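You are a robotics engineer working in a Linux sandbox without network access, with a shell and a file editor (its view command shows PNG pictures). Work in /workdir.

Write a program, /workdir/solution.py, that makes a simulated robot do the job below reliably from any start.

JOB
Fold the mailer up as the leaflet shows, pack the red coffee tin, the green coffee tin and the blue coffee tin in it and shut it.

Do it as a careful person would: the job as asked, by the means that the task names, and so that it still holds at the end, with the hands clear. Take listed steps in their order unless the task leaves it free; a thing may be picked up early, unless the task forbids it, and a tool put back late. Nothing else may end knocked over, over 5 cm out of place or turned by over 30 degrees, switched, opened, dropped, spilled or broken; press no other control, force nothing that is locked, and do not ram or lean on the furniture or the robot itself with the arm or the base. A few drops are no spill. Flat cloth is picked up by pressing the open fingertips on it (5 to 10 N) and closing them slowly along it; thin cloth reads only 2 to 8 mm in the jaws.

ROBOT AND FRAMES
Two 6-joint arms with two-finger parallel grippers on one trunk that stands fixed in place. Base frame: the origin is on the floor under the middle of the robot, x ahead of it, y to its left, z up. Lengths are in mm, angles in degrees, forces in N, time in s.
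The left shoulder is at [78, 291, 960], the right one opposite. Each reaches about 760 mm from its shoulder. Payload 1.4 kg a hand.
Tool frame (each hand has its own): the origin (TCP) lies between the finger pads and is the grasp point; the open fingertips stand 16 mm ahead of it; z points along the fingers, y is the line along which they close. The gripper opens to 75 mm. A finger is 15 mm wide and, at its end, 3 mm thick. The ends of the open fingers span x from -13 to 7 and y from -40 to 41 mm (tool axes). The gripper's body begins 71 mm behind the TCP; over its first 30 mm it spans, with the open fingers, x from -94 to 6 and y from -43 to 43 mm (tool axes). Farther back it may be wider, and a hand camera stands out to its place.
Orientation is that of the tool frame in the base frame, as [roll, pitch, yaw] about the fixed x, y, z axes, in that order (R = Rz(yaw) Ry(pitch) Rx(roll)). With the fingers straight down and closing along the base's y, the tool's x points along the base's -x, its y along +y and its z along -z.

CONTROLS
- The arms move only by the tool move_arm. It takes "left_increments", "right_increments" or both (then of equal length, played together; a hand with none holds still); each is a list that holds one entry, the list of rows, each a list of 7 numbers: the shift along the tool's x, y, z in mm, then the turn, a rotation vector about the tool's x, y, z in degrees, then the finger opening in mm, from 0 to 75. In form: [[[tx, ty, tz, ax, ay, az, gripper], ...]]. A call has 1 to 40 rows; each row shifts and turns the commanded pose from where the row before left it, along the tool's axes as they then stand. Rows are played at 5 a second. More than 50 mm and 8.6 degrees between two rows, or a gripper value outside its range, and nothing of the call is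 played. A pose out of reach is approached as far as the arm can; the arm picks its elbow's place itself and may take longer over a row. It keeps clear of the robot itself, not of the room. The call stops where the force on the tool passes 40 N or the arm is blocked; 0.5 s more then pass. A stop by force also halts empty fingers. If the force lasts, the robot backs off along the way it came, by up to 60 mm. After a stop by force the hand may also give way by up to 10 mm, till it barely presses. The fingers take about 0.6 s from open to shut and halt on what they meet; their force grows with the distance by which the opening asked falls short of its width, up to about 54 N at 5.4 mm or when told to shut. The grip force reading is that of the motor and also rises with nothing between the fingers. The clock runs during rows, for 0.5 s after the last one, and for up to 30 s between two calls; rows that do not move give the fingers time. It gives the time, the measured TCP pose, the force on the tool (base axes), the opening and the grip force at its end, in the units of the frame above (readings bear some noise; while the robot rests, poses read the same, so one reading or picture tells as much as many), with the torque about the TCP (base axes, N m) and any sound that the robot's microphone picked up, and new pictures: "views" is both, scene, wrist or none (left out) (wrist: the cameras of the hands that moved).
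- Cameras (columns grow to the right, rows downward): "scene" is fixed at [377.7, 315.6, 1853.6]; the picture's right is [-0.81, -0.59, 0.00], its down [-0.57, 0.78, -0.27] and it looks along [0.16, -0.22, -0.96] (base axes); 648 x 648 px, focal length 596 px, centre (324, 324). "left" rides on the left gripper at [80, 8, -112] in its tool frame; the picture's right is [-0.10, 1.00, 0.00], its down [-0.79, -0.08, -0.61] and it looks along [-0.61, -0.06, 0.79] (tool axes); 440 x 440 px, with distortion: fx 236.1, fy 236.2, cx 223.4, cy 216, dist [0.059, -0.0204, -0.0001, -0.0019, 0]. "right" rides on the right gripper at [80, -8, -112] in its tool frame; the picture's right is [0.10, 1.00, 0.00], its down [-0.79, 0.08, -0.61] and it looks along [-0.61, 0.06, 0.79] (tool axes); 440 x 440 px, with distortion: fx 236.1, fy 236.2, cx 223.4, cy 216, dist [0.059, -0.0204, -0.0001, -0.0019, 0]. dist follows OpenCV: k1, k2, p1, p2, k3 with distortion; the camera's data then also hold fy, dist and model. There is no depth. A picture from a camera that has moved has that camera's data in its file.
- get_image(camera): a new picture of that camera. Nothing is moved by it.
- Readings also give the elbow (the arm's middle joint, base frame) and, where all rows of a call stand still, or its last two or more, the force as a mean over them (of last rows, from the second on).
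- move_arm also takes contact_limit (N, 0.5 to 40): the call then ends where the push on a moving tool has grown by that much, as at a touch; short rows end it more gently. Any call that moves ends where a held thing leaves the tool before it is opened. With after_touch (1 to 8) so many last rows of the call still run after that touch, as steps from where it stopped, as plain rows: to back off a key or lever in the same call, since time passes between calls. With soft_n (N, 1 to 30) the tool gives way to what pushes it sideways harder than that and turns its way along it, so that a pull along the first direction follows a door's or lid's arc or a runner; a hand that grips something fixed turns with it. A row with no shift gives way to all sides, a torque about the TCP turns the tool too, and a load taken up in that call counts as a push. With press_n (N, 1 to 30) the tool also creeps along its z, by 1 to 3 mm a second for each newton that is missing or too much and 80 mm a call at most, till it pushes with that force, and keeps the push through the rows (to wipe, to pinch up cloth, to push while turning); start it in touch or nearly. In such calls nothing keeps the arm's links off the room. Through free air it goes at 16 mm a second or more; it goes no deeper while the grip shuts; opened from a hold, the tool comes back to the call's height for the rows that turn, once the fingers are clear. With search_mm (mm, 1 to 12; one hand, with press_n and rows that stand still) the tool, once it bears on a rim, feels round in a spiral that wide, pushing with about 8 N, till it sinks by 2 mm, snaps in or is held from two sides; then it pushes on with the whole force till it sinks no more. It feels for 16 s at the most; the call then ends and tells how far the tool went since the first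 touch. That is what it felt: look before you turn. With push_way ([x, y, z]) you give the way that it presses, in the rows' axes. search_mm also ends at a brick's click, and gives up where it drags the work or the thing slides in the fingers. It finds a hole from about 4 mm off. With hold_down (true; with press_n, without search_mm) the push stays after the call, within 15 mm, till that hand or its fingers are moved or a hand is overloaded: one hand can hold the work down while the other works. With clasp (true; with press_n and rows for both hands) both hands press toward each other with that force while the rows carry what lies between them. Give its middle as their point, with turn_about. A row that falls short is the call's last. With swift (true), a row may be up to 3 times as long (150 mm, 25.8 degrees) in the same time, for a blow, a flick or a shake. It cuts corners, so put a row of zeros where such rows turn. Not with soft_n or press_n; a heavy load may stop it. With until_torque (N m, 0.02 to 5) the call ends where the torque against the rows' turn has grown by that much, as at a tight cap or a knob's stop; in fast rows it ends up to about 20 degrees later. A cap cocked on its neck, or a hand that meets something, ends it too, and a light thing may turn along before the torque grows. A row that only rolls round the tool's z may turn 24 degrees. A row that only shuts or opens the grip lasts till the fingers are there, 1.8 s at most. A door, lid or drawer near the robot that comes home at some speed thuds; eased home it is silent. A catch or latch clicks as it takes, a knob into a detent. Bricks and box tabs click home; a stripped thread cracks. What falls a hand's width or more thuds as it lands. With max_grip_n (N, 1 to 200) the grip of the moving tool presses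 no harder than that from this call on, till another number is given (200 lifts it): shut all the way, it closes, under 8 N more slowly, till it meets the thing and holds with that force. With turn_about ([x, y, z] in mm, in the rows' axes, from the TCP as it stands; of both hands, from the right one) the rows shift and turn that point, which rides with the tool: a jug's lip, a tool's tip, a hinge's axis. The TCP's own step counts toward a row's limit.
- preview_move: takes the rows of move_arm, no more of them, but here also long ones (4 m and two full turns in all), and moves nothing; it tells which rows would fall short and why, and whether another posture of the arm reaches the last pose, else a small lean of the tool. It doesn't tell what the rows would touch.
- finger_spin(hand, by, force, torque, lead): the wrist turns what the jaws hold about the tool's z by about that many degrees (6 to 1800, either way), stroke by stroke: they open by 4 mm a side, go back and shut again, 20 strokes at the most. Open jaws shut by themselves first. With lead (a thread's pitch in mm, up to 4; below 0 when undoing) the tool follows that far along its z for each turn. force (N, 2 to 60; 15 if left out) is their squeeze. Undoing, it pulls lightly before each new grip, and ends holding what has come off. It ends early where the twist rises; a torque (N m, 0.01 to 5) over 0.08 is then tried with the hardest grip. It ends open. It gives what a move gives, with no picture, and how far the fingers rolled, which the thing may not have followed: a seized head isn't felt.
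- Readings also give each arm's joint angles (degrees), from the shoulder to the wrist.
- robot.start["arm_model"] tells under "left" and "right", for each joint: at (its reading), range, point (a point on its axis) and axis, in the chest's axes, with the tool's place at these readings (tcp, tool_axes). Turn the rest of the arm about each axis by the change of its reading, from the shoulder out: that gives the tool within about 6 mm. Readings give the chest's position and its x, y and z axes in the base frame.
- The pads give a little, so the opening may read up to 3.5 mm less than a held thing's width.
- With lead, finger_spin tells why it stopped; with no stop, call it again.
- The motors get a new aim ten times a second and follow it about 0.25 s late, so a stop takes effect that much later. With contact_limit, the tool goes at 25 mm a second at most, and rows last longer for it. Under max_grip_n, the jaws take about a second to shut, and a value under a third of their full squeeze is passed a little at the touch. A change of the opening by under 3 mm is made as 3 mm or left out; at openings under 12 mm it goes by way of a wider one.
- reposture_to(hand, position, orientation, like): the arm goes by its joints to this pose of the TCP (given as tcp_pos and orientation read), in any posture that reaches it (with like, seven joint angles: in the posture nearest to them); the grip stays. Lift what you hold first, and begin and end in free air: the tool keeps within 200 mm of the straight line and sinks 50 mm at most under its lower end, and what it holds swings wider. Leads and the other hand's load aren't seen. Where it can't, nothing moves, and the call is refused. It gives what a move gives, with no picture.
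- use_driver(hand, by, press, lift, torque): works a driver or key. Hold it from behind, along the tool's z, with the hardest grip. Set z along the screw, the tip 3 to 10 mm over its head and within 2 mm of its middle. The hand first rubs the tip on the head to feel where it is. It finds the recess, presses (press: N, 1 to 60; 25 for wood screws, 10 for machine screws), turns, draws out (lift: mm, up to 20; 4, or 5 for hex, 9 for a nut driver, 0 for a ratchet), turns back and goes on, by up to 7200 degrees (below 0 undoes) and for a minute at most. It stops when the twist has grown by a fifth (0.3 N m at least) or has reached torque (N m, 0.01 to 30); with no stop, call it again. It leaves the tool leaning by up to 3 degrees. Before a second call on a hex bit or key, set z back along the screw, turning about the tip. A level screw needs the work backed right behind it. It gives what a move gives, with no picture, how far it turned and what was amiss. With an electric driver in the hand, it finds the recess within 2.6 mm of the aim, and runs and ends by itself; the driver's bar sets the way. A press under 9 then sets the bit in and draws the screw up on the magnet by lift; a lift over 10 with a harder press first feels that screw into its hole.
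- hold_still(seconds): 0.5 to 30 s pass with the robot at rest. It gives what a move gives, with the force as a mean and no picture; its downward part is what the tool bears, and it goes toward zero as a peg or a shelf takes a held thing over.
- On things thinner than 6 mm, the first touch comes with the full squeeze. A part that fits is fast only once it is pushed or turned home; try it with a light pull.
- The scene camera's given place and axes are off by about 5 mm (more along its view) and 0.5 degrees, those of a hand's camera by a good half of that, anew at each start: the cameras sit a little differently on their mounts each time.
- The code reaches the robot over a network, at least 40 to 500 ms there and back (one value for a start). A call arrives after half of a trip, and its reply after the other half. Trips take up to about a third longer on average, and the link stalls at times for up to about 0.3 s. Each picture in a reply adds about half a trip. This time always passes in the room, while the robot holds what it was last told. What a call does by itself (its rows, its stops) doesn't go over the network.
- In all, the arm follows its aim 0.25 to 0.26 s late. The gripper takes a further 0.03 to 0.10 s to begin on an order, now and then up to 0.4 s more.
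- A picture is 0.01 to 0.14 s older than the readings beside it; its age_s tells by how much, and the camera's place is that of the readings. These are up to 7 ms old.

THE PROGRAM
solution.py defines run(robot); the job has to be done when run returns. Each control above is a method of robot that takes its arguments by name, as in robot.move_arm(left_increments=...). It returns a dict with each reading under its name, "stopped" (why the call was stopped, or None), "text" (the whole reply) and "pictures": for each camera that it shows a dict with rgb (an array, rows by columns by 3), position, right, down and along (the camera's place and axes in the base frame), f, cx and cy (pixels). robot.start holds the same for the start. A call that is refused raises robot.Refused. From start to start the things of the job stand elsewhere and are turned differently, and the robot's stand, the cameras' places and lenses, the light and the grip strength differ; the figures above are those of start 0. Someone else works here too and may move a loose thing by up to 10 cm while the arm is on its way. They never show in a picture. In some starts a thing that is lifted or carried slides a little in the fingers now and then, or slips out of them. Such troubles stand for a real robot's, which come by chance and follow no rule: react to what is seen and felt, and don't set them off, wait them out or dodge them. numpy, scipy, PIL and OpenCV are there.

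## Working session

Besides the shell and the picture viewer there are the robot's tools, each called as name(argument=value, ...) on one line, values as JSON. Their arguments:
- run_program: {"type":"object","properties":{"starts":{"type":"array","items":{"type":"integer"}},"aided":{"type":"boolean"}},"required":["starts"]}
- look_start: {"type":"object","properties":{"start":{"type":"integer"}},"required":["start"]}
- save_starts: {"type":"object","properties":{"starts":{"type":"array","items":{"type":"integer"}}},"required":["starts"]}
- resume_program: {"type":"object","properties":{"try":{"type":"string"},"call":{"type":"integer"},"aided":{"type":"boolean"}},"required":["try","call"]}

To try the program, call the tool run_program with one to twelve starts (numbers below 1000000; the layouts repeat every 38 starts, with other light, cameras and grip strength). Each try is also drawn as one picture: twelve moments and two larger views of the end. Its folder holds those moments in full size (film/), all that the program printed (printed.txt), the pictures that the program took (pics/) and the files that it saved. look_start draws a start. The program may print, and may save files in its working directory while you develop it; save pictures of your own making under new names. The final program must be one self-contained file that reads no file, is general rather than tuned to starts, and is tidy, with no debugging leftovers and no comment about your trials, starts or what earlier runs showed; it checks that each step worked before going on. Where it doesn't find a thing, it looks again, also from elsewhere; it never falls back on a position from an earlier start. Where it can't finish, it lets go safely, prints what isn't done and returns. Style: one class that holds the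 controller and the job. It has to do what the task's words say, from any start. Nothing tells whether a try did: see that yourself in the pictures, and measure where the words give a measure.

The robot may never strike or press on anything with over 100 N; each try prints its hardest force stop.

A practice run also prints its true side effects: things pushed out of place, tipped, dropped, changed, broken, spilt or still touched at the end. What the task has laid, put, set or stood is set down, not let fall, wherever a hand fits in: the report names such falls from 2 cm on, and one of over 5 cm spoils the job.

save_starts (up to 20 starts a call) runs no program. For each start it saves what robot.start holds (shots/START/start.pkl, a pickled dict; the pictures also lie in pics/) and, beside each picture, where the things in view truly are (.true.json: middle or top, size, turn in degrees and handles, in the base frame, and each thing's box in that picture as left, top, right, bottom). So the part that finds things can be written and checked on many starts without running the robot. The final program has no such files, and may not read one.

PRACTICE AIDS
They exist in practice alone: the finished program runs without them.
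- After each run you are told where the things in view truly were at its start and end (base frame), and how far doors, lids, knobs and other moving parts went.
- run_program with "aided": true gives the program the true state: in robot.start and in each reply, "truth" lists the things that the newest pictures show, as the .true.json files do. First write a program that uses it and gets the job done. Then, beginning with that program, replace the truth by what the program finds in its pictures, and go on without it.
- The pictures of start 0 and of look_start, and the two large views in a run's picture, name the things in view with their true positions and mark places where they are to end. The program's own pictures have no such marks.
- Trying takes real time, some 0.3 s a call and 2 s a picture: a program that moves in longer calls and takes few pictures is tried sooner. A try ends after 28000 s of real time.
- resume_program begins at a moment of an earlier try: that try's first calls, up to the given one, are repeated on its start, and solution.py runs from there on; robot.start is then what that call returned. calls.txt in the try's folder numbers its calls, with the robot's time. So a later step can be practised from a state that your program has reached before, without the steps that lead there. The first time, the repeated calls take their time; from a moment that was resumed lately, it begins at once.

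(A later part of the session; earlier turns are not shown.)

```bash
cd /workdir && cat w/mock2.py; cat w/build.py; cat w/sum.py
```

```text
"""Offline dry run of the real program: perfect tracking, no physics, looks replaced by what is expected."""
import sys,pickle,json,time,glob
exec(''.join(open(f).read() for f in sorted(glob.glob('/workdir/p/[a-g]_*.py'))))
np.set_printoptions(formatter={'float':lambda x:f'{x:.0f}'})
class Mock:
    class Refused(Exception): pass
    def __init__(s,st): s.start=st; s.st=dict(st); s.calls=0; s.wide=None
    def move_arm(s,**kw):
        s.st=dict(s.st,heard='click'); s.calls+=1
        for h in HANDS:
            if h+'_increments' not in kw: continue
            p=np.array(s.st[h+'_tcp_pos']); R=Rotation.from_euler('xyz',s.st[h+'_orientation'],degrees=True)
            rows=kw[h+'_increments'][0]; assert 1<=len(rows)<=40
            for r in rows:
                assert norm(r[:3])<=50 and norm(r[3:6])<=8.6 and 0<=r[6]<=75,r
                p=p+R.apply(r[:3]); R=R*Rotation.from_rotvec(r[3:6],degrees=True)
                T=pose(p,R.as_matrix()); s.note(h,T,r[6])
            s.st[h+'_tcp_pos']=p; s.st[h+'_orientation']=R.as_euler('xyz',degrees=True)
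            g=kw.get('max_grip_n'); s.wide=s.wide if g is None else {11:62,12:62,25:10,28:10,14:10,30:53,20:2,200:None}[g]
            s.st[h+'_grip_width']=max(rows[-1][6],s.wide or 0)
        s.st['time_s']+=len(rows)*.2+.7
        return s.st
    def reposture_to(s,**kw): return s.st
class Dry(Packer):
    def calibrate(s):
        t=json.load(open(f'/workdir/shots/{s.n}/pics/000_scene.true.json'))['things']
        m=[x for x in t if x['name']=='mailer'][0]; s.place=on_table(*m['centre'][:2],m['yaw']); s.nearest=m['centre'][0]-70
        s.picture=with_layers(s.robot.start['pictures']['scene']); s.find_tins(s.picture,s.camera); s.leaflet=pickle.load(open('/workdir/w/leaf.pkl','rb'))[s.n] if 0 else find_leaflet(s.picture,s.camera)
        if len(s.tins)<3:
            P=np.array([x['centre'] for x in t if x['name']=='coffee tin'],float); print('  tins',len(s.tins),len(P))
            if len(P)==3:
                s.tins={c:np.r_[p[:2],787] for c,p in zip(COLOURS,P)}; _,_,(al,ac)=np.linalg.svd(P[:,:2]-P[:,:2].mean(0)); s.board=np.array([P[:,:2].mean(0)+a*al+b*ac for a,b in((145,55),(145,-55),(-145,-55),(-145,55))])
        s.park()
    def look(s): s.park(); s.doubt={}; s.maybe=[]
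    def confirm(s): pass
    def tin_offset(s,h,c): return np.zeros(3)
    def plan_carry(s,c):
        h,take,put=super().plan_carry(c); s.cur=c; ins=s.in_mailer(put[:3,3])
        s.out.append(f'{c}:{h[0]}{np.degrees(np.arccos(-take[2,2])):.0f}'+('' if ins else '>table'))
        s.staged=None if ins else (c,carry(s.place,put[:3,3]+[0,0,12.5]))
        return h,take,put
    def pack(s,c):
        super().pack(c); s.cur=None
        if s.staged: s.tins[c]=s.staged[1]
    def see_to(s,name,act):
        s.name=name; super().see_to(name,act)
    def choose_station(s,name):
        st=super().choose_station(name)
        if st is not None: s.out.append(f'[{name[:22]}: {st}]')
        return st
def one(n):
    t0=time.time(); r=Mock(pickle.load(open(f'/workdir/shots/{n}/start.pkl','rb'))); d=Dry(r); d.n=n; d.out=[]; d.cur=None; d.name='cal'; worst={}
    def note(h,T,g):
        P=hand_points(h,round(g)); P=np.r_[carry(T,P),arm_points(h,T)]
        for k,v in(('reach',reach_margin(h,T,0)),('off',d.keep_off(P,d.cur).min())):
            if v<5 and v<worst.get((d.name,h[0],k),99): worst[d.name,h[0],k]=v
    r.note=note; d.work()
    print(n,f'calls {r.calls} t {r.st["time_s"]:.0f} cpu {time.time()-t0:.0f}',*d.out); 
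    if worst: print('     ',*[f'{a}/{b}/{c}:{v:.0f};' for (a,b,c),v in worst.items()])
for n in sys.argv[1:]: one(int(n))
"""build.py [final] [until=..] [watch=a,b] [shots=1] [resume=try@call]"""
import sys,glob,pickle
o=dict(a.split('=') for a in sys.argv[1:] if '=' in a)
src=''.join(open(f).read() for f in sorted(glob.glob('/workdir/p/[a-g]_*.py')))
if 'final' not in sys.argv:
    res=None
    if 'resume' in o:
        t,c=o['resume'].split('@'); res=pickle.load(open(glob.glob(f'/workdir/runs/{t}*/states.pkl')[0],'rb'))[int(c)]
    src+=f"\nRESUME={res!r}\nUNTIL={o.get('until')!r}\nWATCH={o.get('watch','').split(',')!r}\nSHOTS={int(o.get('shots',1))}\n"+open('/workdir/w/devtail.py').read()
compile(src,'solution.py','exec'); open('/workdir/solution.py','w').write(src)
"""sum.py run [starts] : one paragraph per try"""
import sys,glob,re,os
for f in sorted(glob.glob(f'/workdir/runs/{sys.argv[1]}_start*/log.txt'),key=lambda f:int(re.search(r'start(\d+)',f).group(1))):
    st=re.search(r'start(\d+)',f).group(1)
    if sys.argv[2:] and st not in sys.argv[2:]: continue
    out=[]; n=0; seen=set(); name=None; extra=[]
    def flush():
        if name and extra: out.append(f'{name}@{n0}'+' '.join(extra))
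    for l in open(f):
        m=re.match(r'[# ] ?(\d+) ',l)
        if m: n=int(m.group(1))
        if l.startswith('=='):
            flush(); name=re.sub(r'\b(the|fold|wall|edge|tin|side)\b ?','',l[3:].strip()).strip(); n0=n; extra=['*'] if name in seen else []; seen.add(name)
        elif 'station' in l: extra.append('>'+l.split('station')[1].strip().replace(' ',','))
        elif '!! check' in l: extra.append('!'+re.sub(r'stopped in row |the force on the tool passed its limit at |\(the read.*|; the comm.*|the | hand','',l.split('check:')[1].strip()))
        elif l.startswith(('Stopped','The mailer','Trace')): flush(); name=None; out.append(l.strip()[:45].upper())
    print(st,':','; '.join(out),f'({n})')
```

run_program(starts=[2,3,5,7,9,12,13,14], aided=true)

```text
start 2: the program ran to its end; ended at 1638 s after 541 calls; force stops 1, the hardest at 40 N; side effects: none; picture: runs/054_start2/film.png
truly, at the start (base frame, mm): mailer middle [349.0, 216.0, 741.0], turned -109.0 degrees; coffee tin middle [559.0, -70.0, 768.0], turned 0.0 degrees; mailer inside top [353.0, 215.0, 743.0], turned -109.0 degrees; coffee tin middle [574.0, -164.0, 768.0], turned 9.0 degrees; coffee tin middle [589.0, -258.0, 768.0], turned 18.0 degrees; mailer back wall middle [442.0, 184.0, 741.0], turned to -0.0 degrees (shut 90.0, open 0.0); mailer right outer wall middle [303.0, 84.0, 741.0], turned to 0.0 degrees (shut 90.0, open 0.0); mailer right back ear middle [396.0, 57.0, 741.0], turned to 0.0 degrees (shut 90.0, open 0.0); mailer right wall top middle [292.0, 51.0, 741.0], turned to 0.0 degrees (shut 90.0, open 0.0); mailer front wall middle [257.0, 248.0, 741.0], turned to 0.0 degrees (shut 90.0, open 0.0); mailer right front ear middle [213.0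, 120.0, 741.0], turned to -0.0 degrees (shut 90.0, open 0.0); mailer right inner wall middle [281.0, 18.0, 741.0], turned to 0.0 degrees (shut 90.0, open 0.0); mailer lid middle [533.0, 152.0, 741.0], turned to 0.0 degrees (shut 90.0, open 0.0); mailer right lid wing middle [495.0, 38.0, 741.0], turned to 0.0 degrees (shut 90.0, open 0.0); mailer left outer wall middle [395.0, 348.0, 741.0], turned to 0.0 degrees (shut 90.0, open 0.0); mailer left back ear middle [485.0, 312.0, 741.0], turned to 0.0 degrees (shut 90.0, open 0.0)
truly, at the end (base frame, mm): mailer middle [391.0, 102.0, 741.0], turned -80.0 degrees; coffee tin middle [361.0, 153.0, 761.0], turned 54.0 degrees; mailer inside top [395.0, 103.0, 743.0], turned -80.0 degrees; coffee tin middle [384.0, 43.0, 761.0], turned 126.0 degrees; coffee tin middle [396.0, 106.0, 761.0], turned 99.0 degrees; mailer left lid wing middle [420.0, 204.0, 872.0], turned to 92.9 degrees (shut 90.0, open 0.0); mailer left wall top middle [373.0, 206.0, 805.0], turned to 80.4 degrees (shut 90.0, open 0.0); mailer left front ear middle [336.0, 199.0, 772.0], turned to 89.6 degrees (shut 90.0, open 0.0); mailer left outer wall middle [372.0, 209.0, 773.0], turned to 89.6 degrees (shut 90.0, open 0.0); mailer left inner wall middle [373.0, 202.0, 775.0], turned to 98.8 degrees (shut 90.0, open 0.0); mailer left back ear middle [409.0, 212.0, 772.0], turned to 89.6 degrees (shut 90.0, open 0.0); mailer tuck flap middle [463.0, 115.0, 962.0], turned to -0.4 degrees (shut 90.0, open 0.0)
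truly, parts that move: mailer back wall turns from 90 (shut) to 0 (open) degrees: -0 at the start, -0 to 161.3 on the way, 89.2 at the end; mailer right outer wall turns from 90 (shut) to 0 (open) degrees: 0 at the start, -0.1 to 90.4 on the way, 89.6 at the end; mailer right back ear turns from 90 (shut) to 0 (open) degrees: 0 at the start, -68.4 to 169 on the way, 89.6 at the end; mailer right wall top turns from 90 (shut) to 0 (open) degrees: 0 at the start, -0.1 to 98.9 on the way, 80.4 at the end; mailer front wall turns from 90 (shut) to 0 (open) degrees: 0 at the start, 0 to 161.6 on the way, 89.5 at the end; mailer right front ear turns from 90 (shut) to 0 (open) degrees: -0 at the start, -78.9 to 170.2 on the way, 89.6 at the end; mailer right inner wall turns from 90 (shut) to 0 (open) degrees: 0 at the start, -0.1 to 109.9 on the way, 98.9 at the end; mailer lid turns from 90 (shut) to 0 (open) degrees: 0 at the start, -9.5 to 10.7 on the way, -1.4 at the end
Stopped: could not fold the right wing. Not done: fold the right wing, fold the tuck flap,

start 3: the program ran to its end; ended at 1326 s after 455 calls; force stops 1, the hardest at 40 N; side effects: none; picture: runs/054_start3/film.png
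truly, at the start (base frame, mm): mailer middle [435.0, 203.0, 741.0], turned -103.0 degrees; coffee tin middle [570.0, -126.0, 768.0], turned -87.0 degrees; mailer inside top [439.0, 203.0, 743.0], turned -103.0 degrees; coffee tin middle [477.0, -145.0, 768.0], turned -78.0 degrees; coffee tin middle [384.0, -165.0, 768.0], turned -69.0 degrees; mailer front wall middle [340.0, 225.0, 741.0], turned to 0.0 degrees (shut 90.0, open 0.0); mailer right front ear middle [311.0, 93.0, 741.0], turned to -0.0 degrees (shut 90.0, open 0.0); mailer right outer wall middle [404.0, 67.0, 741.0], turned to 0.0 degrees (shut 90.0, open 0.0); mailer right wall top middle [396.0, 33.0, 741.0], turned to 0.0 degrees (shut 90.0, open 0.0); mailer right inner wall middle [389.0, -1.0, 741.0], turned to 0.0 degrees (shut 90.0, open 0.0); mailer back wall middle [531.0, 182.0, 741.0], turned to -0.0 degrees (shut 90.0, open 0.0); mailer right back ear middle [499.0, 51.0, 741.0], turned to 0.0 degrees (shut 90.0, open 0.0); mailer left front ear middle [370.0, 356.0, 741.0], turned to -0.0 degrees (shut 90.0, open 0.0); mailer left outer wall middle [466.0, 340.0, 741.0], turned to 0.0 degrees (shut 90.0, open 0.0); mailer left wall top middle [474.0, 374.0, 741.0], turned to 0.0 degrees (shut 90.0, open 0.0); mailer left back ear middle [559.0, 314.0, 741.0], turned to 0.0 degrees (shut 90.0, open 0.0)
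truly, at the end (base frame, mm): mailer middle [391.0, 46.0, 741.0], turned -87.0 degrees
truly, parts that move: mailer front wall turns from 90 (shut) to 0 (open) degrees: 0 at the start, 0 to 161.6 on the way, 89.2 at the end; mailer right front ear turns from 90 (shut) to 0 (open) degrees: -0 at the start, -78.9 to 166 on the way, 89.6 at the end; mailer right outer wall turns from 90 (shut) to 0 (open) degrees: 0 at the start, -0.1 to 90.4 on the way, 89.6 at the end; mailer right wall top turns from 90 (shut) to 0 (open) degrees: 0 at the start, 0 to 98.5 on the way, 80.1 at the end; mailer right inner wall turns from 90 (shut) to 0 (open) degrees: 0 at the start, 0 to 110.6 on the way, 99.1 at the end; mailer back wall turns from 90 (shut) to 0 (open) degrees: -0 at the start, -0 to 161.1 on the way, 91.2 at the end; mailer right back ear turns from 90 (shut) to 0 (open) degrees: 0 at the start, -69.3 to 168.7 on the way, 89.6 at the end; mailer left front ear turns from 90 (shut) to 0 (open) degrees: -0 at the start, -78.9 to 165.4 on the way, 89.6 at the end
The mailer is folded, packed and shut.

start 5: the program ran to its end; ended at 1942 s after 641 calls; force stops 7, the hardest at 50 N; side effects: none; picture: runs/054_start5/film.png
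truly, at the start (base frame, mm): mailer middle [427.0, 172.0, 741.0], turned -98.0 degrees; coffee tin middle [607.0, -165.0, 768.0], turned -1.0 degrees; mailer inside top [431.0, 171.0, 743.0], turned -98.0 degrees; coffee tin middle [620.0, -259.0, 768.0], turned 8.0 degrees; coffee tin middle [633.0, -353.0, 768.0], turned 17.0 degrees; mailer right front ear middle [312.0, 52.0, 741.0], turned to -0.0 degrees (shut 90.0, open 0.0); mailer front wall middle [330.0, 185.0, 741.0], turned to 0.0 degrees (shut 90.0, open 0.0); mailer right outer wall middle [408.0, 33.0, 741.0], turned to 0.0 degrees (shut 90.0, open 0.0); mailer right wall top middle [403.0, -1.0, 741.0], turned to 0.0 degrees (shut 90.0, open 0.0); mailer right inner wall middle [398.0, -35.0, 741.0], turned to 0.0 degrees (shut 90.0, open 0.0); mailer right back ear middle [504.0, 25.0, 741.0], turned to 0.0 degrees (shut 90.0, open 0.0); mailer back wall middle [524.0, 158.0, 741.0], turned to -0.0 degrees (shut 90.0, open 0.0); mailer left front ear middle [350.0, 319.0, 741.0], turned to -0.0 degrees (shut 90.0, open 0.0); mailer left outer wall middle [446.0, 311.0, 741.0], turned to 0.0 degrees (shut 90.0, open 0.0); mailer left wall top middle [451.0, 345.0, 741.0], turned to 0.0 degrees (shut 90.0, open 0.0); mailer left back ear middle [541.0, 292.0, 741.0], turned to 0.0 degrees (shut 90.0, open 0.0)
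truly, at the end (base frame, mm): mailer middle [395.0, -33.0, 741.0], turned -85.0 degrees; coffee tin middle [607.0, -165.0, 768.0], turned -1.0 degrees; mailer inside top [399.0, -32.0, 743.0], turned -85.0 degrees; coffee tin middle [620.0, -259.0, 768.0], turned 8.0 degrees; coffee tin middle [633.0, -353.0, 768.0], turned 17.0 degrees; mailer right lid wing middle [475.0, -146.0, 871.0], turned to 0.3 degrees (shut 90.0, open 0.0); mailer right wall top middle [405.0, -137.0, 805.0], turned to 82.1 degrees (shut 90.0, open 0.0); mailer right front ear middle [369.0, -141.0, 771.0], turned to 89.6 degrees (shut 90.0, open 0.0)
truly, parts that move: mailer right front ear turns from 90 (shut) to 0 (open) degrees: -0 at the start, -78.9 to 166.2 on the way, 89.6 at the end; mailer front wall turns from 90 (shut) to 0 (open) degrees: 0 at the start, 0 to 161.8 on the way, 91.2 at the end; mailer right outer wall turns from 90 (shut) to 0 (open) degrees: 0 at the start, -0.1 to 90.4 on the way, 89.6 at the end; mailer right wall top turns from 90 (shut) to 0 (open) degrees: 0 at the start, -0.2 to 98 on the way, 82.1 at the end; mailer right inner wall turns from 90 (shut) to 0 (open) degrees: 0 at the start, 0 to 109.5 on the way, 97.2 at the end; mailer right back ear turns from 90 (shut) to 0 (open) degrees: 0 at the start, -70.6 to 172 on the way, 89.6 at the end; mailer back wall turns from 90 (shut) to 0 (open) degrees: -0 at the start, -0 to 160.7 on the way, 89.9 at the end; mailer left front ear turns from 90 (shut) to 0 (open) degrees: -0 at the start, -78.9 to 168.8 on the way, 87.6 at the end
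Stopped: could not lock the left side. Not done: lock the left side, pack the red tin, pac

start 7: the program ran to its end; ended at 1546 s after 471 calls; force stops 2, the hardest at 44 N; side effects: none; picture: runs/054_start7/film.png
truly, at the start (base frame, mm): mailer middle [438.0, 159.0, 741.0], turned -124.0 degrees; coffee tin middle [489.0, -203.0, 768.0], turned -55.0 degrees; mailer inside top [441.0, 157.0, 743.0], turned -124.0 degrees; coffee tin middle [421.0, -269.0, 768.0], turned -46.0 degrees; coffee tin middle [352.0, -335.0, 768.0], turned -37.0 degrees; mailer right front ear middle [283.0, 100.0, 741.0], turned to -0.0 degrees (shut 90.0, open 0.0); mailer right wall top middle [341.0, 13.0, 741.0], turned to 0.0 degrees (shut 90.0, open 0.0); mailer right inner wall middle [322.0, -15.0, 741.0], turned to 0.0 degrees (shut 90.0, open 0.0); mailer right outer wall middle [360.0, 42.0, 741.0], turned to 0.0 degrees (shut 90.0, open 0.0); mailer front wall middle [356.0, 213.0, 741.0], turned to 0.0 degrees (shut 90.0, open 0.0); mailer right back ear middle [444.0, -7.0, 741.0], turned to 0.0 degrees (shut 90.0, open 0.0); mailer back wall middle [520.0, 105.0, 741.0], turned to -0.0 degrees (shut 90.0, open 0.0); mailer right lid wing middle [534.0, -50.0, 741.0], turned to 0.0 degrees (shut 90.0, open 0.0); sample board middle [421.0, -269.0, 745.0], turned -46.0 degrees; mailer left front ear middle [432.0, 325.0, 741.0], turned to -0.0 degrees (shut 90.0, open 0.0); mailer lid middle [600.0, 51.0, 741.0], turned to 0.0 degrees (shut 90.0, open 0.0)
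truly, at the end (base frame, mm): mailer middle [414.0, 17.0, 741.0], turned -92.0 degrees; mailer inside top [418.0, 17.0, 743.0], turned -92.0 degrees; sample board middle [421.0, -269.0, 745.0], turned -46.0 degrees
truly, parts that move: mailer right front ear turns from 90 (shut) to 0 (open) degrees: -0 at the start, -78.9 to 171.9 on the way, 89.6 at the end; mailer right wall top turns from 90 (shut) to 0 (open) degrees: 0 at the start, -13 to 98.5 on the way, 80.8 at the end; mailer right inner wall turns from 90 (shut) to 0 (open) degrees: 0 at the start, -16 to 109.7 on the way, 98.4 at the end; mailer right outer wall turns from 90 (shut) to 0 (open) degrees: 0 at the start, -0.1 to 91.6 on the way, 89.6 at the end; mailer front wall turns from 90 (shut) to 0 (open) degrees: 0 at the start, 0 to 161.9 on the way, 89.2 at the end; mailer right back ear turns from 90 (shut) to 0 (open) degrees: 0 at the start, -74.2 to 172 on the way, 89.6 at the end; mailer back wall turns from 90 (shut) to 0 (open) degrees: -0 at the start, -0 to 161.6 on the way, 91.2 at the end; mailer right lid wing turns from 90 (shut) to 0 (open) degrees: 0 at the start, 0 to 172 on the way, 92.8 at the end
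The mailer is folded, packed and shut.

start 9: the program ran to its end; ended at 1700 s after 594 calls; force stops 2, the hardest at 43 N; side effects: none; picture: runs/054_start9/film.png
truly, at the start (base frame, mm): mailer middle [425.0, 66.0, 741.0], turned -107.0 degrees; coffee tin middle [693.0, -273.0, 768.0], turned -113.0 degrees; mailer inside top [429.0, 65.0, 743.0], turned -107.0 degrees; coffee tin middle [601.0, -249.0, 768.0], turned -104.0 degrees; coffee tin middle [509.0, -226.0, 768.0], turned -95.0 degrees; mailer front wall middle [331.0, 95.0, 741.0], turned to 0.0 degrees (shut 90.0, open 0.0); mailer right front ear middle [292.0, -34.0, 741.0], turned to -0.0 degrees (shut 90.0, open 0.0); mailer right inner wall middle [363.0, -134.0, 741.0], turned to 0.0 degrees (shut 90.0, open 0.0); mailer right wall top middle [373.0, -101.0, 741.0], turned to 0.0 degrees (shut 90.0, open 0.0); mailer right outer wall middle [383.0, -68.0, 741.0], turned to 0.0 degrees (shut 90.0, open 0.0); mailer left front ear middle [372.0, 223.0, 741.0], turned to -0.0 degrees (shut 90.0, open 0.0); mailer right back ear middle [477.0, -91.0, 741.0], turned to 0.0 degrees (shut 90.0, open 0.0); mailer left outer wall middle [466.0, 200.0, 741.0], turned to 0.0 degrees (shut 90.0, open 0.0); mailer back wall middle [519.0, 37.0, 741.0], turned to -0.0 degrees (shut 90.0, open 0.0); mailer left wall top middle [476.0, 233.0, 741.0], turned to 0.0 degrees (shut 90.0, open 0.0); sample board middle [601.0, -249.0, 745.0], turned -104.0 degrees
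truly, at the end (base frame, mm): mailer middle [397.0, 63.0, 741.0], turned -99.0 degrees; mailer inside top [401.0, 62.0, 743.0], turned -99.0 degrees; coffee tin middle [411.0, -9.0, 761.0], turned -27.0 degrees; coffee tin middle [426.0, 46.0, 761.0], turned -35.0 degrees; mailer left front ear middle [377.0, 172.0, 772.0], turned to 89.6 degrees (shut 90.0, open 0.0); mailer left wall top middle [414.0, 166.0, 804.0], turned to 93.5 degrees (shut 90.0, open 0.0)
truly, parts that move: mailer front wall turns from 90 (shut) to 0 (open) degrees: 0 at the start, 0 to 161.5 on the way, 89.3 at the end; mailer right front ear turns from 90 (shut) to 0 (open) degrees: -0 at the start, -78.9 to 172 on the way, 89.6 at the end; mailer right inner wall turns from 90 (shut) to 0 (open) degrees: 0 at the start, 0 to 108.9 on the way, 98.3 at the end; mailer right wall top turns from 90 (shut) to 0 (open) degrees: 0 at the start, 0 to 98 on the way, 81 at the end; mailer right outer wall turns from 90 (shut) to 0 (open) degrees: 0 at the start, -0.1 to 90.4 on the way, 89.6 at the end; mailer left front ear turns from 90 (shut) to 0 (open) degrees: -0 at the start, -78.9 to 167.1 on the way, 89.6 at the end; mailer right back ear turns from 90 (shut) to 0 (open) degrees: 0 at the start, -56.3 to 169.8 on the way, 89.6 at the end; mailer left outer wall turns from 90 (shut) to 0 (open) degrees: 0 at the start, -0.1 to 90.4 on the way, 89.6 at the end
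The mailer is folded, packed and shut.

start 12: the program ran to its end; ended at 1217 s after 380 calls; force stops 0; side effects: none; picture: runs/054_start12/film.png
truly, at the start (base frame, mm): mailer middle [311.0, 134.0, 741.0], turned -116.0 degrees; coffee tin middle [443.0, -227.0, 768.0], turned 83.0 degrees; mailer inside top [314.0, 132.0, 743.0], turned -116.0 degrees; coffee tin middle [538.0, -223.0, 768.0], turned 92.0 degrees; coffee tin middle [633.0, -220.0, 768.0], turned 101.0 degrees; mailer back wall middle [399.0, 91.0, 741.0], turned to -0.0 degrees (shut 90.0, open 0.0); mailer right outer wall middle [250.0, 8.0, 741.0], turned to 0.0 degrees (shut 90.0, open 0.0); mailer front wall middle [223.0, 177.0, 741.0], turned to 0.0 degrees (shut 90.0, open 0.0); mailer right back ear middle [339.0, -30.0, 741.0], turned to 0.0 degrees (shut 90.0, open 0.0); mailer right wall top middle [234.0, -23.0, 741.0], turned to 0.0 degrees (shut 90.0, open 0.0); mailer left outer wall middle [372.0, 260.0, 741.0], turned to 0.0 degrees (shut 90.0, open 0.0); mailer lid middle [486.0, 49.0, 741.0], turned to 0.0 degrees (shut 90.0, open 0.0); mailer left back ear middle [457.0, 213.0, 741.0], turned to 0.0 degrees (shut 90.0, open 0.0); mailer right inner wall middle [220.0, -54.0, 741.0], turned to 0.0 degrees (shut 90.0, open 0.0); mailer left front ear middle [283.0, 297.0, 741.0], turned to -0.0 degrees (shut 90.0, open 0.0); mailer right lid wing middle [435.0, -60.0, 741.0], turned to 0.0 degrees (shut 90.0, open 0.0)
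truly, at the end (base frame, mm): mailer middle [347.0, 129.0, 741.0], turned -84.0 degrees; mailer inside top [351.0, 129.0, 743.0], turned -84.0 degrees; coffee tin middle [538.0, -223.0, 768.0], turned 92.0 degrees; coffee tin middle [633.0, -220.0, 768.0], turned 101.0 degrees; mailer tuck flap middle [406.0, 136.0, 962.0], turned to 0.1 degrees (shut 90.0, open 0.0); mailer lid middle [409.0, 136.0, 869.0], turned to -0.1 degrees (shut 90.0, open 0.0); mailer left lid wing middle [386.0, 253.0, 871.0], turned to 24.1 degrees (shut 90.0, open 0.0); mailer front wall middle [281.0, 122.0, 773.0], turned to 91.7 degrees (shut 90.0, open 0.0); mailer right lid wing middle [422.0, 16.0, 871.0], turned to 0.4 degrees (shut 90.0, open 0.0); mailer left front ear middle [299.0, 233.0, 771.0], turned to 83.6 degrees (shut 90.0, open 0.0); mailer right inner wall middle [361.0, -4.0, 820.0], turned to 73.2 degrees (shut 90.0, open 0.0); mailer right front ear middle [323.0, 20.0, 771.0], turned to 88.4 degrees (shut 90.0, open 0.0); mailer left back ear middle [370.0, 240.0, 771.0], turned to 84.1 degrees (shut 90.0, open 0.0); mailer back wall middle [412.0, 136.0, 773.0], turned to 91.9 degrees (shut 90.0, open 0.0); mailer right wall top middle [363.0, -20.0, 793.0], turned to 3.6 degrees (shut 90.0, open 0.0); mailer right back ear middle [394.0, 28.0, 771.0], turned to 88.6 degrees (shut 90.0, open 0.0)
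truly, parts that move: mailer back wall turns from 90 (shut) to 0 (open) degrees: -0 at the start, -0 to 160.2 on the way, 91.9 at the end; mailer right outer wall turns from 90 (shut) to 0 (open) degrees: 0 at the start, -0.1 to 90.5 on the way, 50.6 at the end; mailer front wall turns from 90 (shut) to 0 (open) degrees: 0 at the start, 0 to 161.4 on the way, 91.7 at the end; mailer right back ear turns from 90 (shut) to 0 (open) degrees: 0 at the start, -65.4 to 171.5 on the way, 88.6 at the end; mailer right wall top turns from 90 (shut) to 0 (open) degrees: 0 at the start, -0.4 to 60.7 on the way, 3.6 at the end; mailer left outer wall turns from 90 (shut) to 0 (open) degrees: 0 at the start, -0.1 to 0.6 on the way, 0.2 at the end; mailer lid turns from 90 (shut) to 0 (open) degrees: 0 at the start, -0.3 to 9.6 on the way, -0.1 at the end; mailer left back ear turns from 90 (shut) to 0 (open) degrees: 0 at the start, -65.4 to 163.5 on the way, 84.1 at the end
Stopped: it found no way there; nothing moved. Not done: lock the right side, lock the lef

start 13: the program ran to its end; ended at 1208 s after 408 calls; force stops 1, the hardest at 40 N; side effects: none; picture: runs/054_start13/film.png
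truly, at the start (base frame, mm): mailer middle [360.0, 104.0, 741.0], turned -84.0 degrees; coffee tin middle [503.0, -294.0, 768.0], turned -121.0 degrees; mailer inside top [364.0, 105.0, 743.0], turned -84.0 degrees; coffee tin middle [416.0, -258.0, 768.0], turned -112.0 degrees; coffee tin middle [328.0, -222.0, 768.0], turned -103.0 degrees; mailer front wall middle [263.0, 95.0, 741.0], turned to 0.0 degrees (shut 90.0, open 0.0); sample board middle [416.0, -258.0, 745.0], turned -112.0 degrees; mailer right front ear middle [278.0, -39.0, 741.0], turned to -0.0 degrees (shut 90.0, open 0.0); mailer right inner wall middle [381.0, -104.0, 741.0], turned to 0.0 degrees (shut 90.0, open 0.0); mailer right outer wall middle [374.0, -35.0, 741.0], turned to 0.0 degrees (shut 90.0, open 0.0); mailer right wall top middle [378.0, -70.0, 741.0], turned to 0.0 degrees (shut 90.0, open 0.0); mailer left front ear middle [251.0, 229.0, 741.0], turned to -0.0 degrees (shut 90.0, open 0.0); mailer back wall middle [458.0, 114.0, 741.0], turned to -0.0 degrees (shut 90.0, open 0.0); mailer left outer wall middle [346.0, 244.0, 741.0], turned to 0.0 degrees (shut 90.0, open 0.0); mailer right back ear middle [470.0, -20.0, 741.0], turned to 0.0 degrees (shut 90.0, open 0.0); mailer left wall top middle [343.0, 278.0, 741.0], turned to 0.0 degrees (shut 90.0, open 0.0)
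truly, at the end (base frame, mm): mailer middle [415.0, 26.0, 741.0], turned -85.0 degrees; mailer inside top [419.0, 26.0, 743.0], turned -85.0 degrees; coffee tin middle [417.0, 28.0, 761.0], turned -46.0 degrees; sample board middle [416.0, -258.0, 745.0], turned -112.0 degrees
truly, parts that move: mailer front wall turns from 90 (shut) to 0 (open) degrees: 0 at the start, 0 to 161.7 on the way, 89.2 at the end; mailer right front ear turns from 90 (shut) to 0 (open) degrees: -0 at the start, -78.9 to 168.7 on the way, 89.6 at the end; mailer right inner wall turns from 90 (shut) to 0 (open) degrees: 0 at the start, 0 to 109.9 on the way, 98.4 at the end; mailer right outer wall turns from 90 (shut) to 0 (open) degrees: 0 at the start, -0.1 to 90.4 on the way, 89.6 at the end; mailer right wall top turns from 90 (shut) to 0 (open) degrees: 0 at the start, 0 to 98.1 on the way, 80.8 at the end; mailer left front ear turns from 90 (shut) to 0 (open) degrees: -0 at the start, -78.9 to 165.2 on the way, 89.6 at the end; mailer back wall turns from 90 (shut) to 0 (open) degrees: -0 at the start, -0.1 to 161.1 on the way, 91.2 at the end; mailer left outer wall turns from 90 (shut) to 0 (open) degrees: 0 at the start, 0 to 90.4 on the way, 89.6 at the end
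The mailer is folded, packed and shut.

start 14: the program ran to its end; ended at 1629 s after 545 calls; force stops 3, the hardest at 50 N; side effects: none; picture: runs/054_start14/film.png
truly, at the start (base frame, mm): mailer middle [353.0, 66.0, 741.0], turned -102.0 degrees; coffee tin middle [488.0, -280.0, 768.0], turned 64.0 degrees; mailer inside top [357.0, 65.0, 743.0], turned -102.0 degrees; coffee tin middle [579.0, -307.0, 768.0], turned 73.0 degrees; coffee tin middle [670.0, -334.0, 768.0], turned 82.0 degrees; mailer front wall middle [258.0, 86.0, 741.0], turned to 0.0 degrees (shut 90.0, open 0.0); mailer right front ear middle [231.0, -46.0, 741.0], turned to -0.0 degrees (shut 90.0, open 0.0); mailer right outer wall middle [324.0, -71.0, 741.0], turned to 0.0 degrees (shut 90.0, open 0.0); mailer right wall top middle [317.0, -106.0, 741.0], turned to 0.0 degrees (shut 90.0, open 0.0); mailer right inner wall middle [310.0, -139.0, 741.0], turned to 0.0 degrees (shut 90.0, open 0.0); mailer back wall middle [449.0, 45.0, 741.0], turned to -0.0 degrees (shut 90.0, open 0.0); mailer right back ear middle [420.0, -86.0, 741.0], turned to 0.0 degrees (shut 90.0, open 0.0); mailer left front ear middle [286.0, 217.0, 741.0], turned to -0.0 degrees (shut 90.0, open 0.0); mailer left outer wall middle [382.0, 202.0, 741.0], turned to 0.0 degrees (shut 90.0, open 0.0); mailer left wall top middle [389.0, 237.0, 741.0], turned to 0.0 degrees (shut 90.0, open 0.0); mailer left back ear middle [476.0, 177.0, 741.0], turned to 0.0 degrees (shut 90.0, open 0.0)
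truly, at the end (base frame, mm): mailer middle [424.0, -39.0, 741.0], turned -70.0 degrees; coffee tin middle [488.0, -280.0, 768.0], turned 64.0 degrees; mailer inside top [428.0, -37.0, 743.0], turned -70.0 degrees; coffee tin middle [579.0, -307.0, 768.0], turned 73.0 degrees; coffee tin middle [670.0, -334.0, 768.0], turned 82.0 degrees
truly, parts that move: mailer front wall turns from 90 (shut) to 0 (open) degrees: 0 at the start, 0 to 161.5 on the way, 91 at the end; mailer right front ear turns from 90 (shut) to 0 (open) degrees: -0 at the start, -78.7 to 172 on the way, 89.6 at the end; mailer right outer wall turns from 90 (shut) to 0 (open) degrees: 0 at the start, -0.1 to 90.4 on the way, 89.6 at the end; mailer right wall top turns from 90 (shut) to 0 (open) degrees: 0 at the start, -8 to 99 on the way, 80.6 at the end; mailer right inner wall turns from 90 (shut) to 0 (open) degrees: 0 at the start, -16.2 to 110.1 on the way, 98.7 at the end; mailer back wall turns from 90 (shut) to 0 (open) degrees: -0 at the start, -0.1 to 159.5 on the way, 91.2 at the end; mailer right back ear turns from 90 (shut) to 0 (open) degrees: 0 at the start, -62.9 to 171.7 on the way, 89.6 at the end; mailer left front ear turns from 90 (shut) to 0 (open) degrees: -0 at the start, -78.7 to 165 on the way, 88.1 at the end
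Stopped: could not lock the left side. Not done: lock the left side, pack the red tin, pac
```

```bash
cd /workdir && python3 w/sum.py 054; cat w/lg.py
```

```text
2 : lift right inner@35>[370,220,-70]; lift front@62!edge slipped from fingers; lift front@78*; raise front@148>[400,240,-75]; right back ear@177>[390,0.0,-100]; right front ear@209*; square back@245>[380,0.0,-100]; pack green@352* !green tin is not where it was; pack green@358*; pack green@374* !out of reach; pack green@382* !out of reach; pack green@390* !4 (right): 40 N ; pack green@399* >[400,100,-80]; pack blue@432*; pack blue@444*; pack blue@456*; pack blue@470*; right wing@497!mailer has been moved; right wing@503* !mailer has been moved; right wing@509* !mailer has been moved; right wing@515* !mailer has been moved; right wing@521* !mailer has been moved; right wing@527* !mailer has been moved; right wing@533* !mailer has been moved; right wing@539*; STOPPED: COULD NOT FOLD THE RIGHT WING. NOT D (541)
3 : lift right inner@32>[390,210,-75] >[390,210,-75]; raise front@144!3 (left): 40 N ; lift front@159*; raise front@171*; right back ear@188>[370,240,-75]; left front ear@232>[410,200,-75]; square back@252>[380,210,-85]; lock right@280>[390,230,-75]; pack red@348>[390,50,-85]; THE MAILER IS FOLDED, PACKED AND SHUT. (455)
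5 : lift right inner@32>[400,180,-75]; lift front@58!2 (left): 45 N ; lift front@72* !edge slipped from fingers; lift front@88* !edge slipped from fingers; lift front@103*; crease back@155>[400,170,-75]; raise front@180!6 (left): 40 N ; raise front@197* >[430,0.0,-100] >[430,0.0,-100]; square back@295>[380,0.0,-95]; lock left@350!7 (left): 50 N ; lock left@395* !7 (left): 44 N ; lock left@434* !8 (left): 41 N ; lock left@474*; lock left@521* >[420,10,-85]; lock left@578* !27 (left): 41 N ; lock left@604* >[420,10,-85] !10 (left): 44 N ; lock left@639*; STOPPED: COULD NOT LOCK THE LEFT SIDE. NOT DO (641)
7 : lift right inner@32>[390,160,-75] >[400,140,-80]; raise front@140!4 (left): 40 N ; raise front@158*; right back ear@175>[400,160,-85]; square back@231>[390,170,-90]; lock right@259!4 (right): 44 N ; square back@277* >[370,190,-85]; square front@295*; lock right@305*; pack red@364>[410,20,-85]; THE MAILER IS FOLDED, PACKED AND SHUT. (471)
9 : lift right inner@32>[420,120,-80] >[420,100,-80]; lift left wing@98!edge slipped from fingers; lift left wing@112*; raise front@156!9 (right): 40 N ; lift front@169*; raise front@183*; square back@248>[360,100,-85]; square back@276*; left wing@378>[400,40,-80]; shut lid@430>[390,40,-85] !out of reach !out of reach; shut lid@453* >[400,50,-100]; shut lid@479* >[380,40,-80] !out of reach !out of reach; shut lid@502* >[400,50,-100] !7 (right): 43 N ; left wing@530* >[400,30,-80]; shut lid@553* !out of reach !out of reach; shut lid@567* >[410,40,-100]; THE MAILER IS FOLDED, PACKED AND SHUT. (594)
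12 : lift right inner@51>[370,110,-70]; raise front@162>[430,150,-90] >[430,150,-90]; square back@253>[360,110,-85]; lock right@284>[370,140,-85]; square back@348* >[350,120,-85]; square front@368* !out of reach; STOPPED: IT FOUND NO WAY THERE; NOTHING MOVED (379)
13 : lift right inner@32>[380,150,-70]; raise front@128!4 (left): 40 N ; raise front@146*; right back ear@163>[400,130,-85]; square back@219>[360,110,-85]; left wing@337>[420,10,-85]; THE MAILER IS FOLDED, PACKED AND SHUT. (408)
14 : lift right inner@32>[400,130,-80]; lift left wing@88!edge slipped from fingers; lift left wing@103*; right front ear@188*; square back@224>[370,90,-85]; lock left@334* !26 (left): 43 N  !out of reach; lock left@349*; lock left@395* !8 (left): 50 N ; lock left@436* !12 (right): 40 N ; lock left@451*; lock left@498*; lock left@543*; STOPPED: COULD NOT LOCK THE LEFT SIDE. NOT DO (545)
"""lg.py run start from to : compact log lines by call number"""
import sys,glob,re
f=glob.glob(f'/workdir/runs/{sys.argv[1]}_start{sys.argv[2]}/log.txt')[0]
a,b=int(sys.argv[3]),int(sys.argv[4]); n=0
for l in open(f):
    m=re.match(r'[# ] ?(\d+) ',l)
    if m: n=int(m.group(1))
    if a<=n<=b and not l.startswith(('  confirm',"  !! ['stops")):
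        l=re.sub(r'(?<![\d.])-0(?![\d.])','0',l); l=re.sub(r'(-?\d+)\.(\d)(?=[ \]])',lambda m:str(round(float(m.group(0)))),l) if 'look' not in l else l
        l=l.replace(' (the readings are from after the stop); the commanded pose is now the measured one','').replace('@0,0,0','').replace('  ',' ')
        print(re.sub(r'\s*\|\s*$','',l.rstrip())[:int(sys.argv[5]) if len(sys.argv)>5 else 170])
```

```bash
cd /workdir && python3 w/lg.py 054 13 126 146 200; echo; python3 w/lg.py 054 3 142 152 200; echo; python3 w/lg.py 054 9 154 166 200
```

```text
# 128 look t=354 [384 138 -74] moved [0.1 0.3 -0.1] agree 0.67/203 | @-1,1,0 L=2 WRONG BW:94/161 cpu 3
== raise the front wall
 132 pin:5 l [-54 21 15] e [1 -1 1] F [1 0 3] w0 | @-1,1,0
 133 pin:6 l [-53 21 2] e [2 -1 -1] F [2 0 23] w0 | @1,3,-1
 134 raise_front:13 r [77 -138 7] e [2 0 3] F [-1 0 0] w0 | @1,3,-1
 135 raise_front:14 r [77 -124 8] e [2 2 4] F [0 -4 1] w0 | @1,3,-1
 136 raise_front:15 r [78 -113 29] e [3 6 3] F [2 -5 -1] w0 | @1,4,0 FW=37
 137 raise_front:16 r [77 -48 40] e [2 -13 0] F [2 -11 5] w0 | @1,6,0 FW=112
 138 raise_front:19 r [79 -43 30] e [4 -16 -3] F [2 -9 7] w0 | @1,9,4 BW=92
 !! check: stopped in row 4 (left hand): the force on the tool passed its limit at 40 N
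 139 raise_front:19 r [84 -50 20] e [0 0 0] F [-2 2 -2] w0 | @-3,25,9 BW=90 FW=77
 140 let_go:11 l [-96 -14 63] e [-6 -13 -8] F [0 1 -1] w0 | @-5,38,12 FW=65
 141 let_go:11 r [102 -43 118] e [-1 6 2] F [-1 4 -1] w0 | @-7,43,13 FW=62
# 146 look t=407 [423 156 -60] moved [-6.8 43 14] agree 0.68/191 | @0,1,-1 cpu 4
== raise the front wall

# 144 look t=392 [398 208 -76] moved [-0.5 0.3 0.0] agree 0.65/189 | BW=93 cpu 3
== raise the front wall
 148 pin:5 l [-56 21 12] e [-1 -1 -2] F [0 0 2] w0
 149 pin:6 l [-55 21 1] e [0 0 -2] F [0 1 26] w0 | @0,2,0
 150 raise_front:13 r [77 -140 7] e [2 -1 3] F [0 1 1] w0 | @0,2,0
 151 raise_front:14 r [76 -127 4] e [1 0 1] F [0 -4 2] w0 | @0,2,0
 !! check: stopped in row 3 (left hand): the force on the tool passed its limit at 40 N
 152 raise_front:15 r [76 -127 5] e [0 0 0] F [1 0 0] w0 | @1,4,0

# 156 look t=409 [428 109 -82] moved [-0.1 0.8 -0.2] agree 0.71/213 | WRONG BW:93/157 L:1/10 cpu 3
== raise the front wall
 160 pin:5 l [-59 23 15] e [-4 1 1] F [0 -1 1] w0
 161 pin:6 l [-59 21 -1] e [-4 -1 -4] F [1 2 20] w0
 162 raise_front:13 r [75 -139 6] e [0 0 2] F [4 -5 12] w0
 !! check: stopped in row 9 (right hand): the force on the tool passed its limit at 40 N
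 163 raise_front:14 r [76 -138 6] e [0 0 0] F [1 -4 7] w0 | @1,1,-1
 164 let_go:11 l [-98 -11 61] e [-5 -9 -7] F [1 2 -1] w0 | @0,1,0
 165 let_go:11 r [98 -152 98] e [1 2 -1] F [-1 0 -2] w0 | @0,1,0
```

```bash
cd /workdir && cat w/devtail.py
```

```text
# ---------------------------------------------------------------- development only
import pickle, sys, time, traceback, builtins
np.set_printoptions(formatter={'float':lambda x:f'{x:.0f}' if abs(x)>=10 else f'{x:.1f}'},linewidth=250)
def long_name(n): return n[7:].replace('outer wall','wall').replace('wall top','top').replace('inner wall','inner').replace('front wall','front').replace('back wall','back').replace('tuck flap','tuck').replace('lid wing','wing')
def short(k): return {'front':'FW','back':'BW','lid':'L','tuck':'TF'}.get(k) or k[0].upper()+{'front ear':'FE','back ear':'BE','wall':'OW','top':'WT','inner':'IW','wing':'WG'}[k.split(' ',1)[1]]
class Proxy:
    def __init__(s,r): s.r=r; s.start=r.start; s.Refused=r.Refused; s.n=0; s.last=r.start
    def __getattr__(s,k):
        f=getattr(s.r,k)
        def call(**kw):
            s.last=f(**kw); s.n+=1; return s.last
        return call
class Quit(Exception): pass
class Dev(Packer):
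    def __init__(s,robot):
        super().__init__(Proxy(robot)); s.f=open('log.txt','w'); s.true={}; s.shown={}; s.M=None; s.gauge=np.eye(4); s.states={}; s.name='cal'; s.skip=[]; s.looks=[]; s.depth=0; s.ttins=[]
        if RESUME:
            st=pickle.loads(RESUME); s.robot.n=st.pop('n'); s.__dict__.update(st); s.reply=dict(s.reply); s.resumed=True
    def p(s,*a): print(*a,file=s.f,flush=True)
    def keep(s):
        st={k:v for k,v in s.__dict__.items() if k not in('robot','f','states','picture','stages','looks','reply','depth','resumed')}
        st['reply']={k:v for k,v in s.reply.items() if k not in('pictures','arm_model','truth')}; st['n']=s.robot.n
        s.states[s.robot.n]=pickle.dumps(st); pickle.dump(s.states,open('states.pkl','wb'))
    def truth(s):
        o=[]
        for t in s.robot.last.get('truth') or []:
            if t['name']=='mailer':
                s.M=on_table(*t['centre'][:2],t['yaw']); d=place_of(inv(s.place)@s.gauge@s.M); o.append(f'@{d[0]:.0f},{d[1]:.0f},{d[2]:.0f}'+(f",tilt{t['tilt']}" if t['tilt'] else ''))
            elif 'now' in t and t['name'].startswith('mailer'):
                k=long_name(t['name']); s.true[k]=t['now']
                if abs(t['now']-s.shown.get(k,0))>1.5: o.append(f"{short(k)}={t['now']:.0f}"); s.shown[k]=t['now']
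        if s.robot.last.get('truth'): s.ttins=[t for t in s.robot.last['truth'] if t['name']=='coffee tin']
        return ' '.join(sorted(o))
    def go(s,plan,*a,**kw):
        if s.rehearsal is not None: return super().go(plan,*a,**kw)
        fr=sys._getframe(1); tag=fr.f_code.co_name; quiet=tag in('travel','unpin')
        if tag in WATCH and 'views' not in kw: kw['views']='scene'
        err=None; c=s.clicks; aims={}
        try: super().go(plan,*a,**kw)
        except RuntimeError as e: err=e
        if err or not quiet or s.reply['stopped']:
            for h,ways in plan.items():
                at=ways[-1].at if isinstance(ways[-1],Way) else TIP; T,A=s.now(h),s.aim(h)
                s.p(f' {s.robot.n} {tag}:{fr.f_lineno-fr.f_code.co_firstlineno}',h[0],carry(T,at),'e',carry(T,at)-carry(A,at),'F',s.load(h)[0],f'w{s.width(h):.0f}',s.reply.get('heard') or '','|',s.truth())
        if err: s.p('  !!',[l[:260] for l in s.reply['text'].split('\n') if 'reach' in l or 'stop' in l]); raise err
    def fit_arms(s,shots):
        if SHOTS: pickle.dump(({h:[({k:v for k,v in p.items() if k!='layers'},*r) for p,*r in shots[h]] for h in HANDS},s.place,s.camera,{k:v for k,v in s.picture.items() if k!='layers'}),open('shots.pkl','wb'))
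        t=time.process_time(); before=s.place; n=super().fit_arms(shots)
        s.p('# arms good',n,'L',s.offsets['left'],'R',s.offsets['right'],'mounts',twist(s.mounts['left']),twist(s.mounts['right']),'place',place_of(inv(before)@s.place),f'cpu {time.process_time()-t:.0f}')
        if s.M is not None: s.gauge=s.place@inv(s.M); s.p('# gauge',place_of(inv(s.M)@s.place))
        return n
    def calibrate(s):
        if not getattr(s,'resumed',0): super().calibrate(); s.p('# tins',s.tins,'leaflet',s.leaflet is not None); s.keep()
    def look(s):
        global fit_mailer
        plain=fit_mailer; seen=[]; was=dict(s.fold); asked=set(s.doubt); before=s.place; t=time.process_time()
        def spy(*a):
            r=plain(*a); seen.append(r); s.looks.append((s.robot.n,{k:v for k,v in a[0].items() if k!='layers'},a[1:],s.robot.last.get('truth'),s.gauge)); return r
        fit_mailer=spy
        try: super().look()
        finally:
            fit_mailer=plain; tr=s.truth()
            if SHOTS: pickle.dump(s.looks,open('looks.pkl','wb'))
            errs=[k for k in s.fold if abs(s.fold[k]-was[k])>.5 or k in asked]
            wrong=[f'{short(k)}:{s.fold[k]:.0f}/{s.true[k]:.0f}' for k in s.true if abs(s.fold[k]-s.true[k])>5]
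            s.p(f'# {s.robot.n} look t={s.reply["time_s"]:.0f}',place_of(s.place),'moved',place_of(inv(before)@s.place),'agree',' '.join(f'{r[2]:.2f}/{r[3]:.0f}' for r in seen[:8]),*([f'{short(k)}={s.fold[k]:.0f}' for k in errs] if not s.true else []),'|',tr,'WRONG' if wrong else '',*wrong,f'cpu {time.process_time()-t:.0f}')
        if s.name.startswith('pack'): s.p('#   tins',s.tins,s.packed,[(carry(inv(s.place)@s.gauge,t['centre']),t['tilt']) for t in s.ttins])
        s.keep()
    def confirm(s):
        try: super().confirm()
        finally:
            if s.rehearsal is None:
                tr=s.truth()
                if tr and not tr.startswith(('@0,0','@-0,0','@0,-0','@-0,-0')): s.p('  confirm',tr)
    def tin_offset(s,h,c):
        d=super().tin_offset(h,c); s.truth(); s.p('  tin offset',d,'seen',carry(inv(s.place),s.tins[c])+d,[carry(inv(s.place)@s.gauge,t['centre']) for t in s.ttins]); return d
    def plan_carry(s,c):
        h,take,put=super().plan_carry(c); s.p(f'  plan {h} lean {np.degrees(np.arccos(-take[2,2])):.0f}',take[:3,3],put[:3,3],f'room {s.room(h,take,75,12,but=c):.0f} {s.room(h,put,68,12,but=c):.0f}'); return h,take,put
    def choose_station(s,name):
        st=super().choose_station(name)
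        if st is not None: s.p('  station',st)
        return st
    def check(s,fine,trouble):
        if not fine and s.rehearsal is None: s.p('  !! check:',trouble)
        super().check(fine,trouble)
    def see_to(s,name,act):
        if UNTIL and UNTIL in name: raise Quit
        s.name=name; s.p('==',name); super().see_to(name,act)
def run(robot):
    global print
    d=Dev(robot); say=builtins.print
    def print(*a,**k):
        if 'file' in k: say(*a,**k)
        elif str(a[0]).startswith(('The mailer is','Stopped','Trace')): say(str(a[0])[:90],file=d.f,flush=True); say(str(a[0])[:90])
    try: d.work()
    except Quit: pass
    except Exception: d.p(traceback.format_exc()); print(traceback.format_exc()[-600:])
    d.p('# end',d.robot.n,d.name)
```

```bash
cd /workdir && ls runs/054_start3 runs/054_start3/film | head -40; sed -n '147,154p' runs/054_start3/calls.txt | cut -c1-400; python3 w/lg.py 054 5 180 192 200; python3 w/lg.py 054 7 140 152 200
```

```text
runs/054_start3:
calls.txt
film
film.png
log.txt
looks.pkl
pics
printed.txt
shots.pkl
solution.py
states.pkl

runs/054_start3/film:
00_0s.png
01_93s.png
02_250s.png
03_436s.png
04_556s.png
05_701s.png
06_833s.png
07_917s.png
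08_1007s.png
09_1121s.png
10_1234s.png
11_1326s.png
147 405.7 s get_image
148 407.3 s move_arm
149 412.9 s move_arm
150 414.9 s move_arm
151 417.2 s move_arm
152 418.3 s move_arm
153 420.7 s move_arm
154 423.3 s move_arm
# 180 look t=484 [401 171 -75] moved [0.1 0.3 -0.0] agree 0.70/171 | BW=94 L=2 cpu 3
== raise the front wall
 184 pin:5 l [-56 21 13] e [-2 -1 -1] F [0 -1 2] w0
 185 pin:6 l [-57 21 1] e [-2 -1 -2] F [3 5 17] w0 | @0,1,0
 186 raise_front:13 r [76 -139 4] e [1 -1 0] F [3 -4 5] w0 | @0,1,0
 187 raise_front:14 r [79 -127 4] e [4 0 0] F [4 -9 7] w0 | @0,2,0
 188 raise_front:15 r [81 -114 25] e [6 4 -1] F [3 -5 -2] w0 | @0,3,1 FW=35
 189 raise_front:16 r [78 -46 38] e [3 -11 -2] F [2 -8 5] w0 | @-1,6,4 FW=112
 190 raise_front:19 r [81 -42 26] e [6 -15 -6] F [2 -10 6] w0 | @-1,9,7 BW=92
 !! check: stopped in row 6 (left hand): the force on the tool passed its limit at 40 N
 191 raise_front:19 r [92 -43 10] e [0 0 0] F [3 -11 7] w0 | @-3,28,14 BW=90 FW=81
 192 let_go:11 l [-100 -17 63] e [-5 -12 -6] F [1 0 2] w0 | @-8,41,17 FW=65
# 140 look t=424 [402 136 -82] moved [-0.4 0.3 0.1] agree 0.73/213 | L=2 WRONG BW:97/162 cpu 3
== raise the front wall
 144 pin:5 l [-54 23 13] e [1 1 -1] F [-1 -1 2] w0
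 145 pin:6 l [-55 22 0] e [0 0 -3] F [1 1 22] w0 | @1,1,0
 146 raise_front:13 r [76 -138 5] e [1 0 1] F [2 -2 1] w0 | @1,1,0
 147 raise_front:14 r [76 -129 3] e [2 -2 -1] F [1 -9 6] w0 | @1,1,0
 148 raise_front:15 r [79 -110 28] e [4 8 2] F [2 -4 -2] w0 | @1,3,1 FW=42
 149 raise_front:16 r [77 -47 39] e [2 -13 -1] F [-1 -7 7] w0 | @1,7,3 FW=111
 150 raise_front:19 r [81 -42 27] e [6 -15 -6] F [1 -10 7] w0 | @1,11,7 BW=93
 !! check: stopped in row 4 (left hand): the force on the tool passed its limit at 40 N
 151 raise_front:19 r [87 -47 18] e [0 0 0] F [-1 0 0] w0 | @-3,28,12 BW=91 FW=78
 152 let_go:11 l [-95 -14 60] e [-4 -13 -8] F [1 2 -1] w0 | @-7,41,15 FW=65
```

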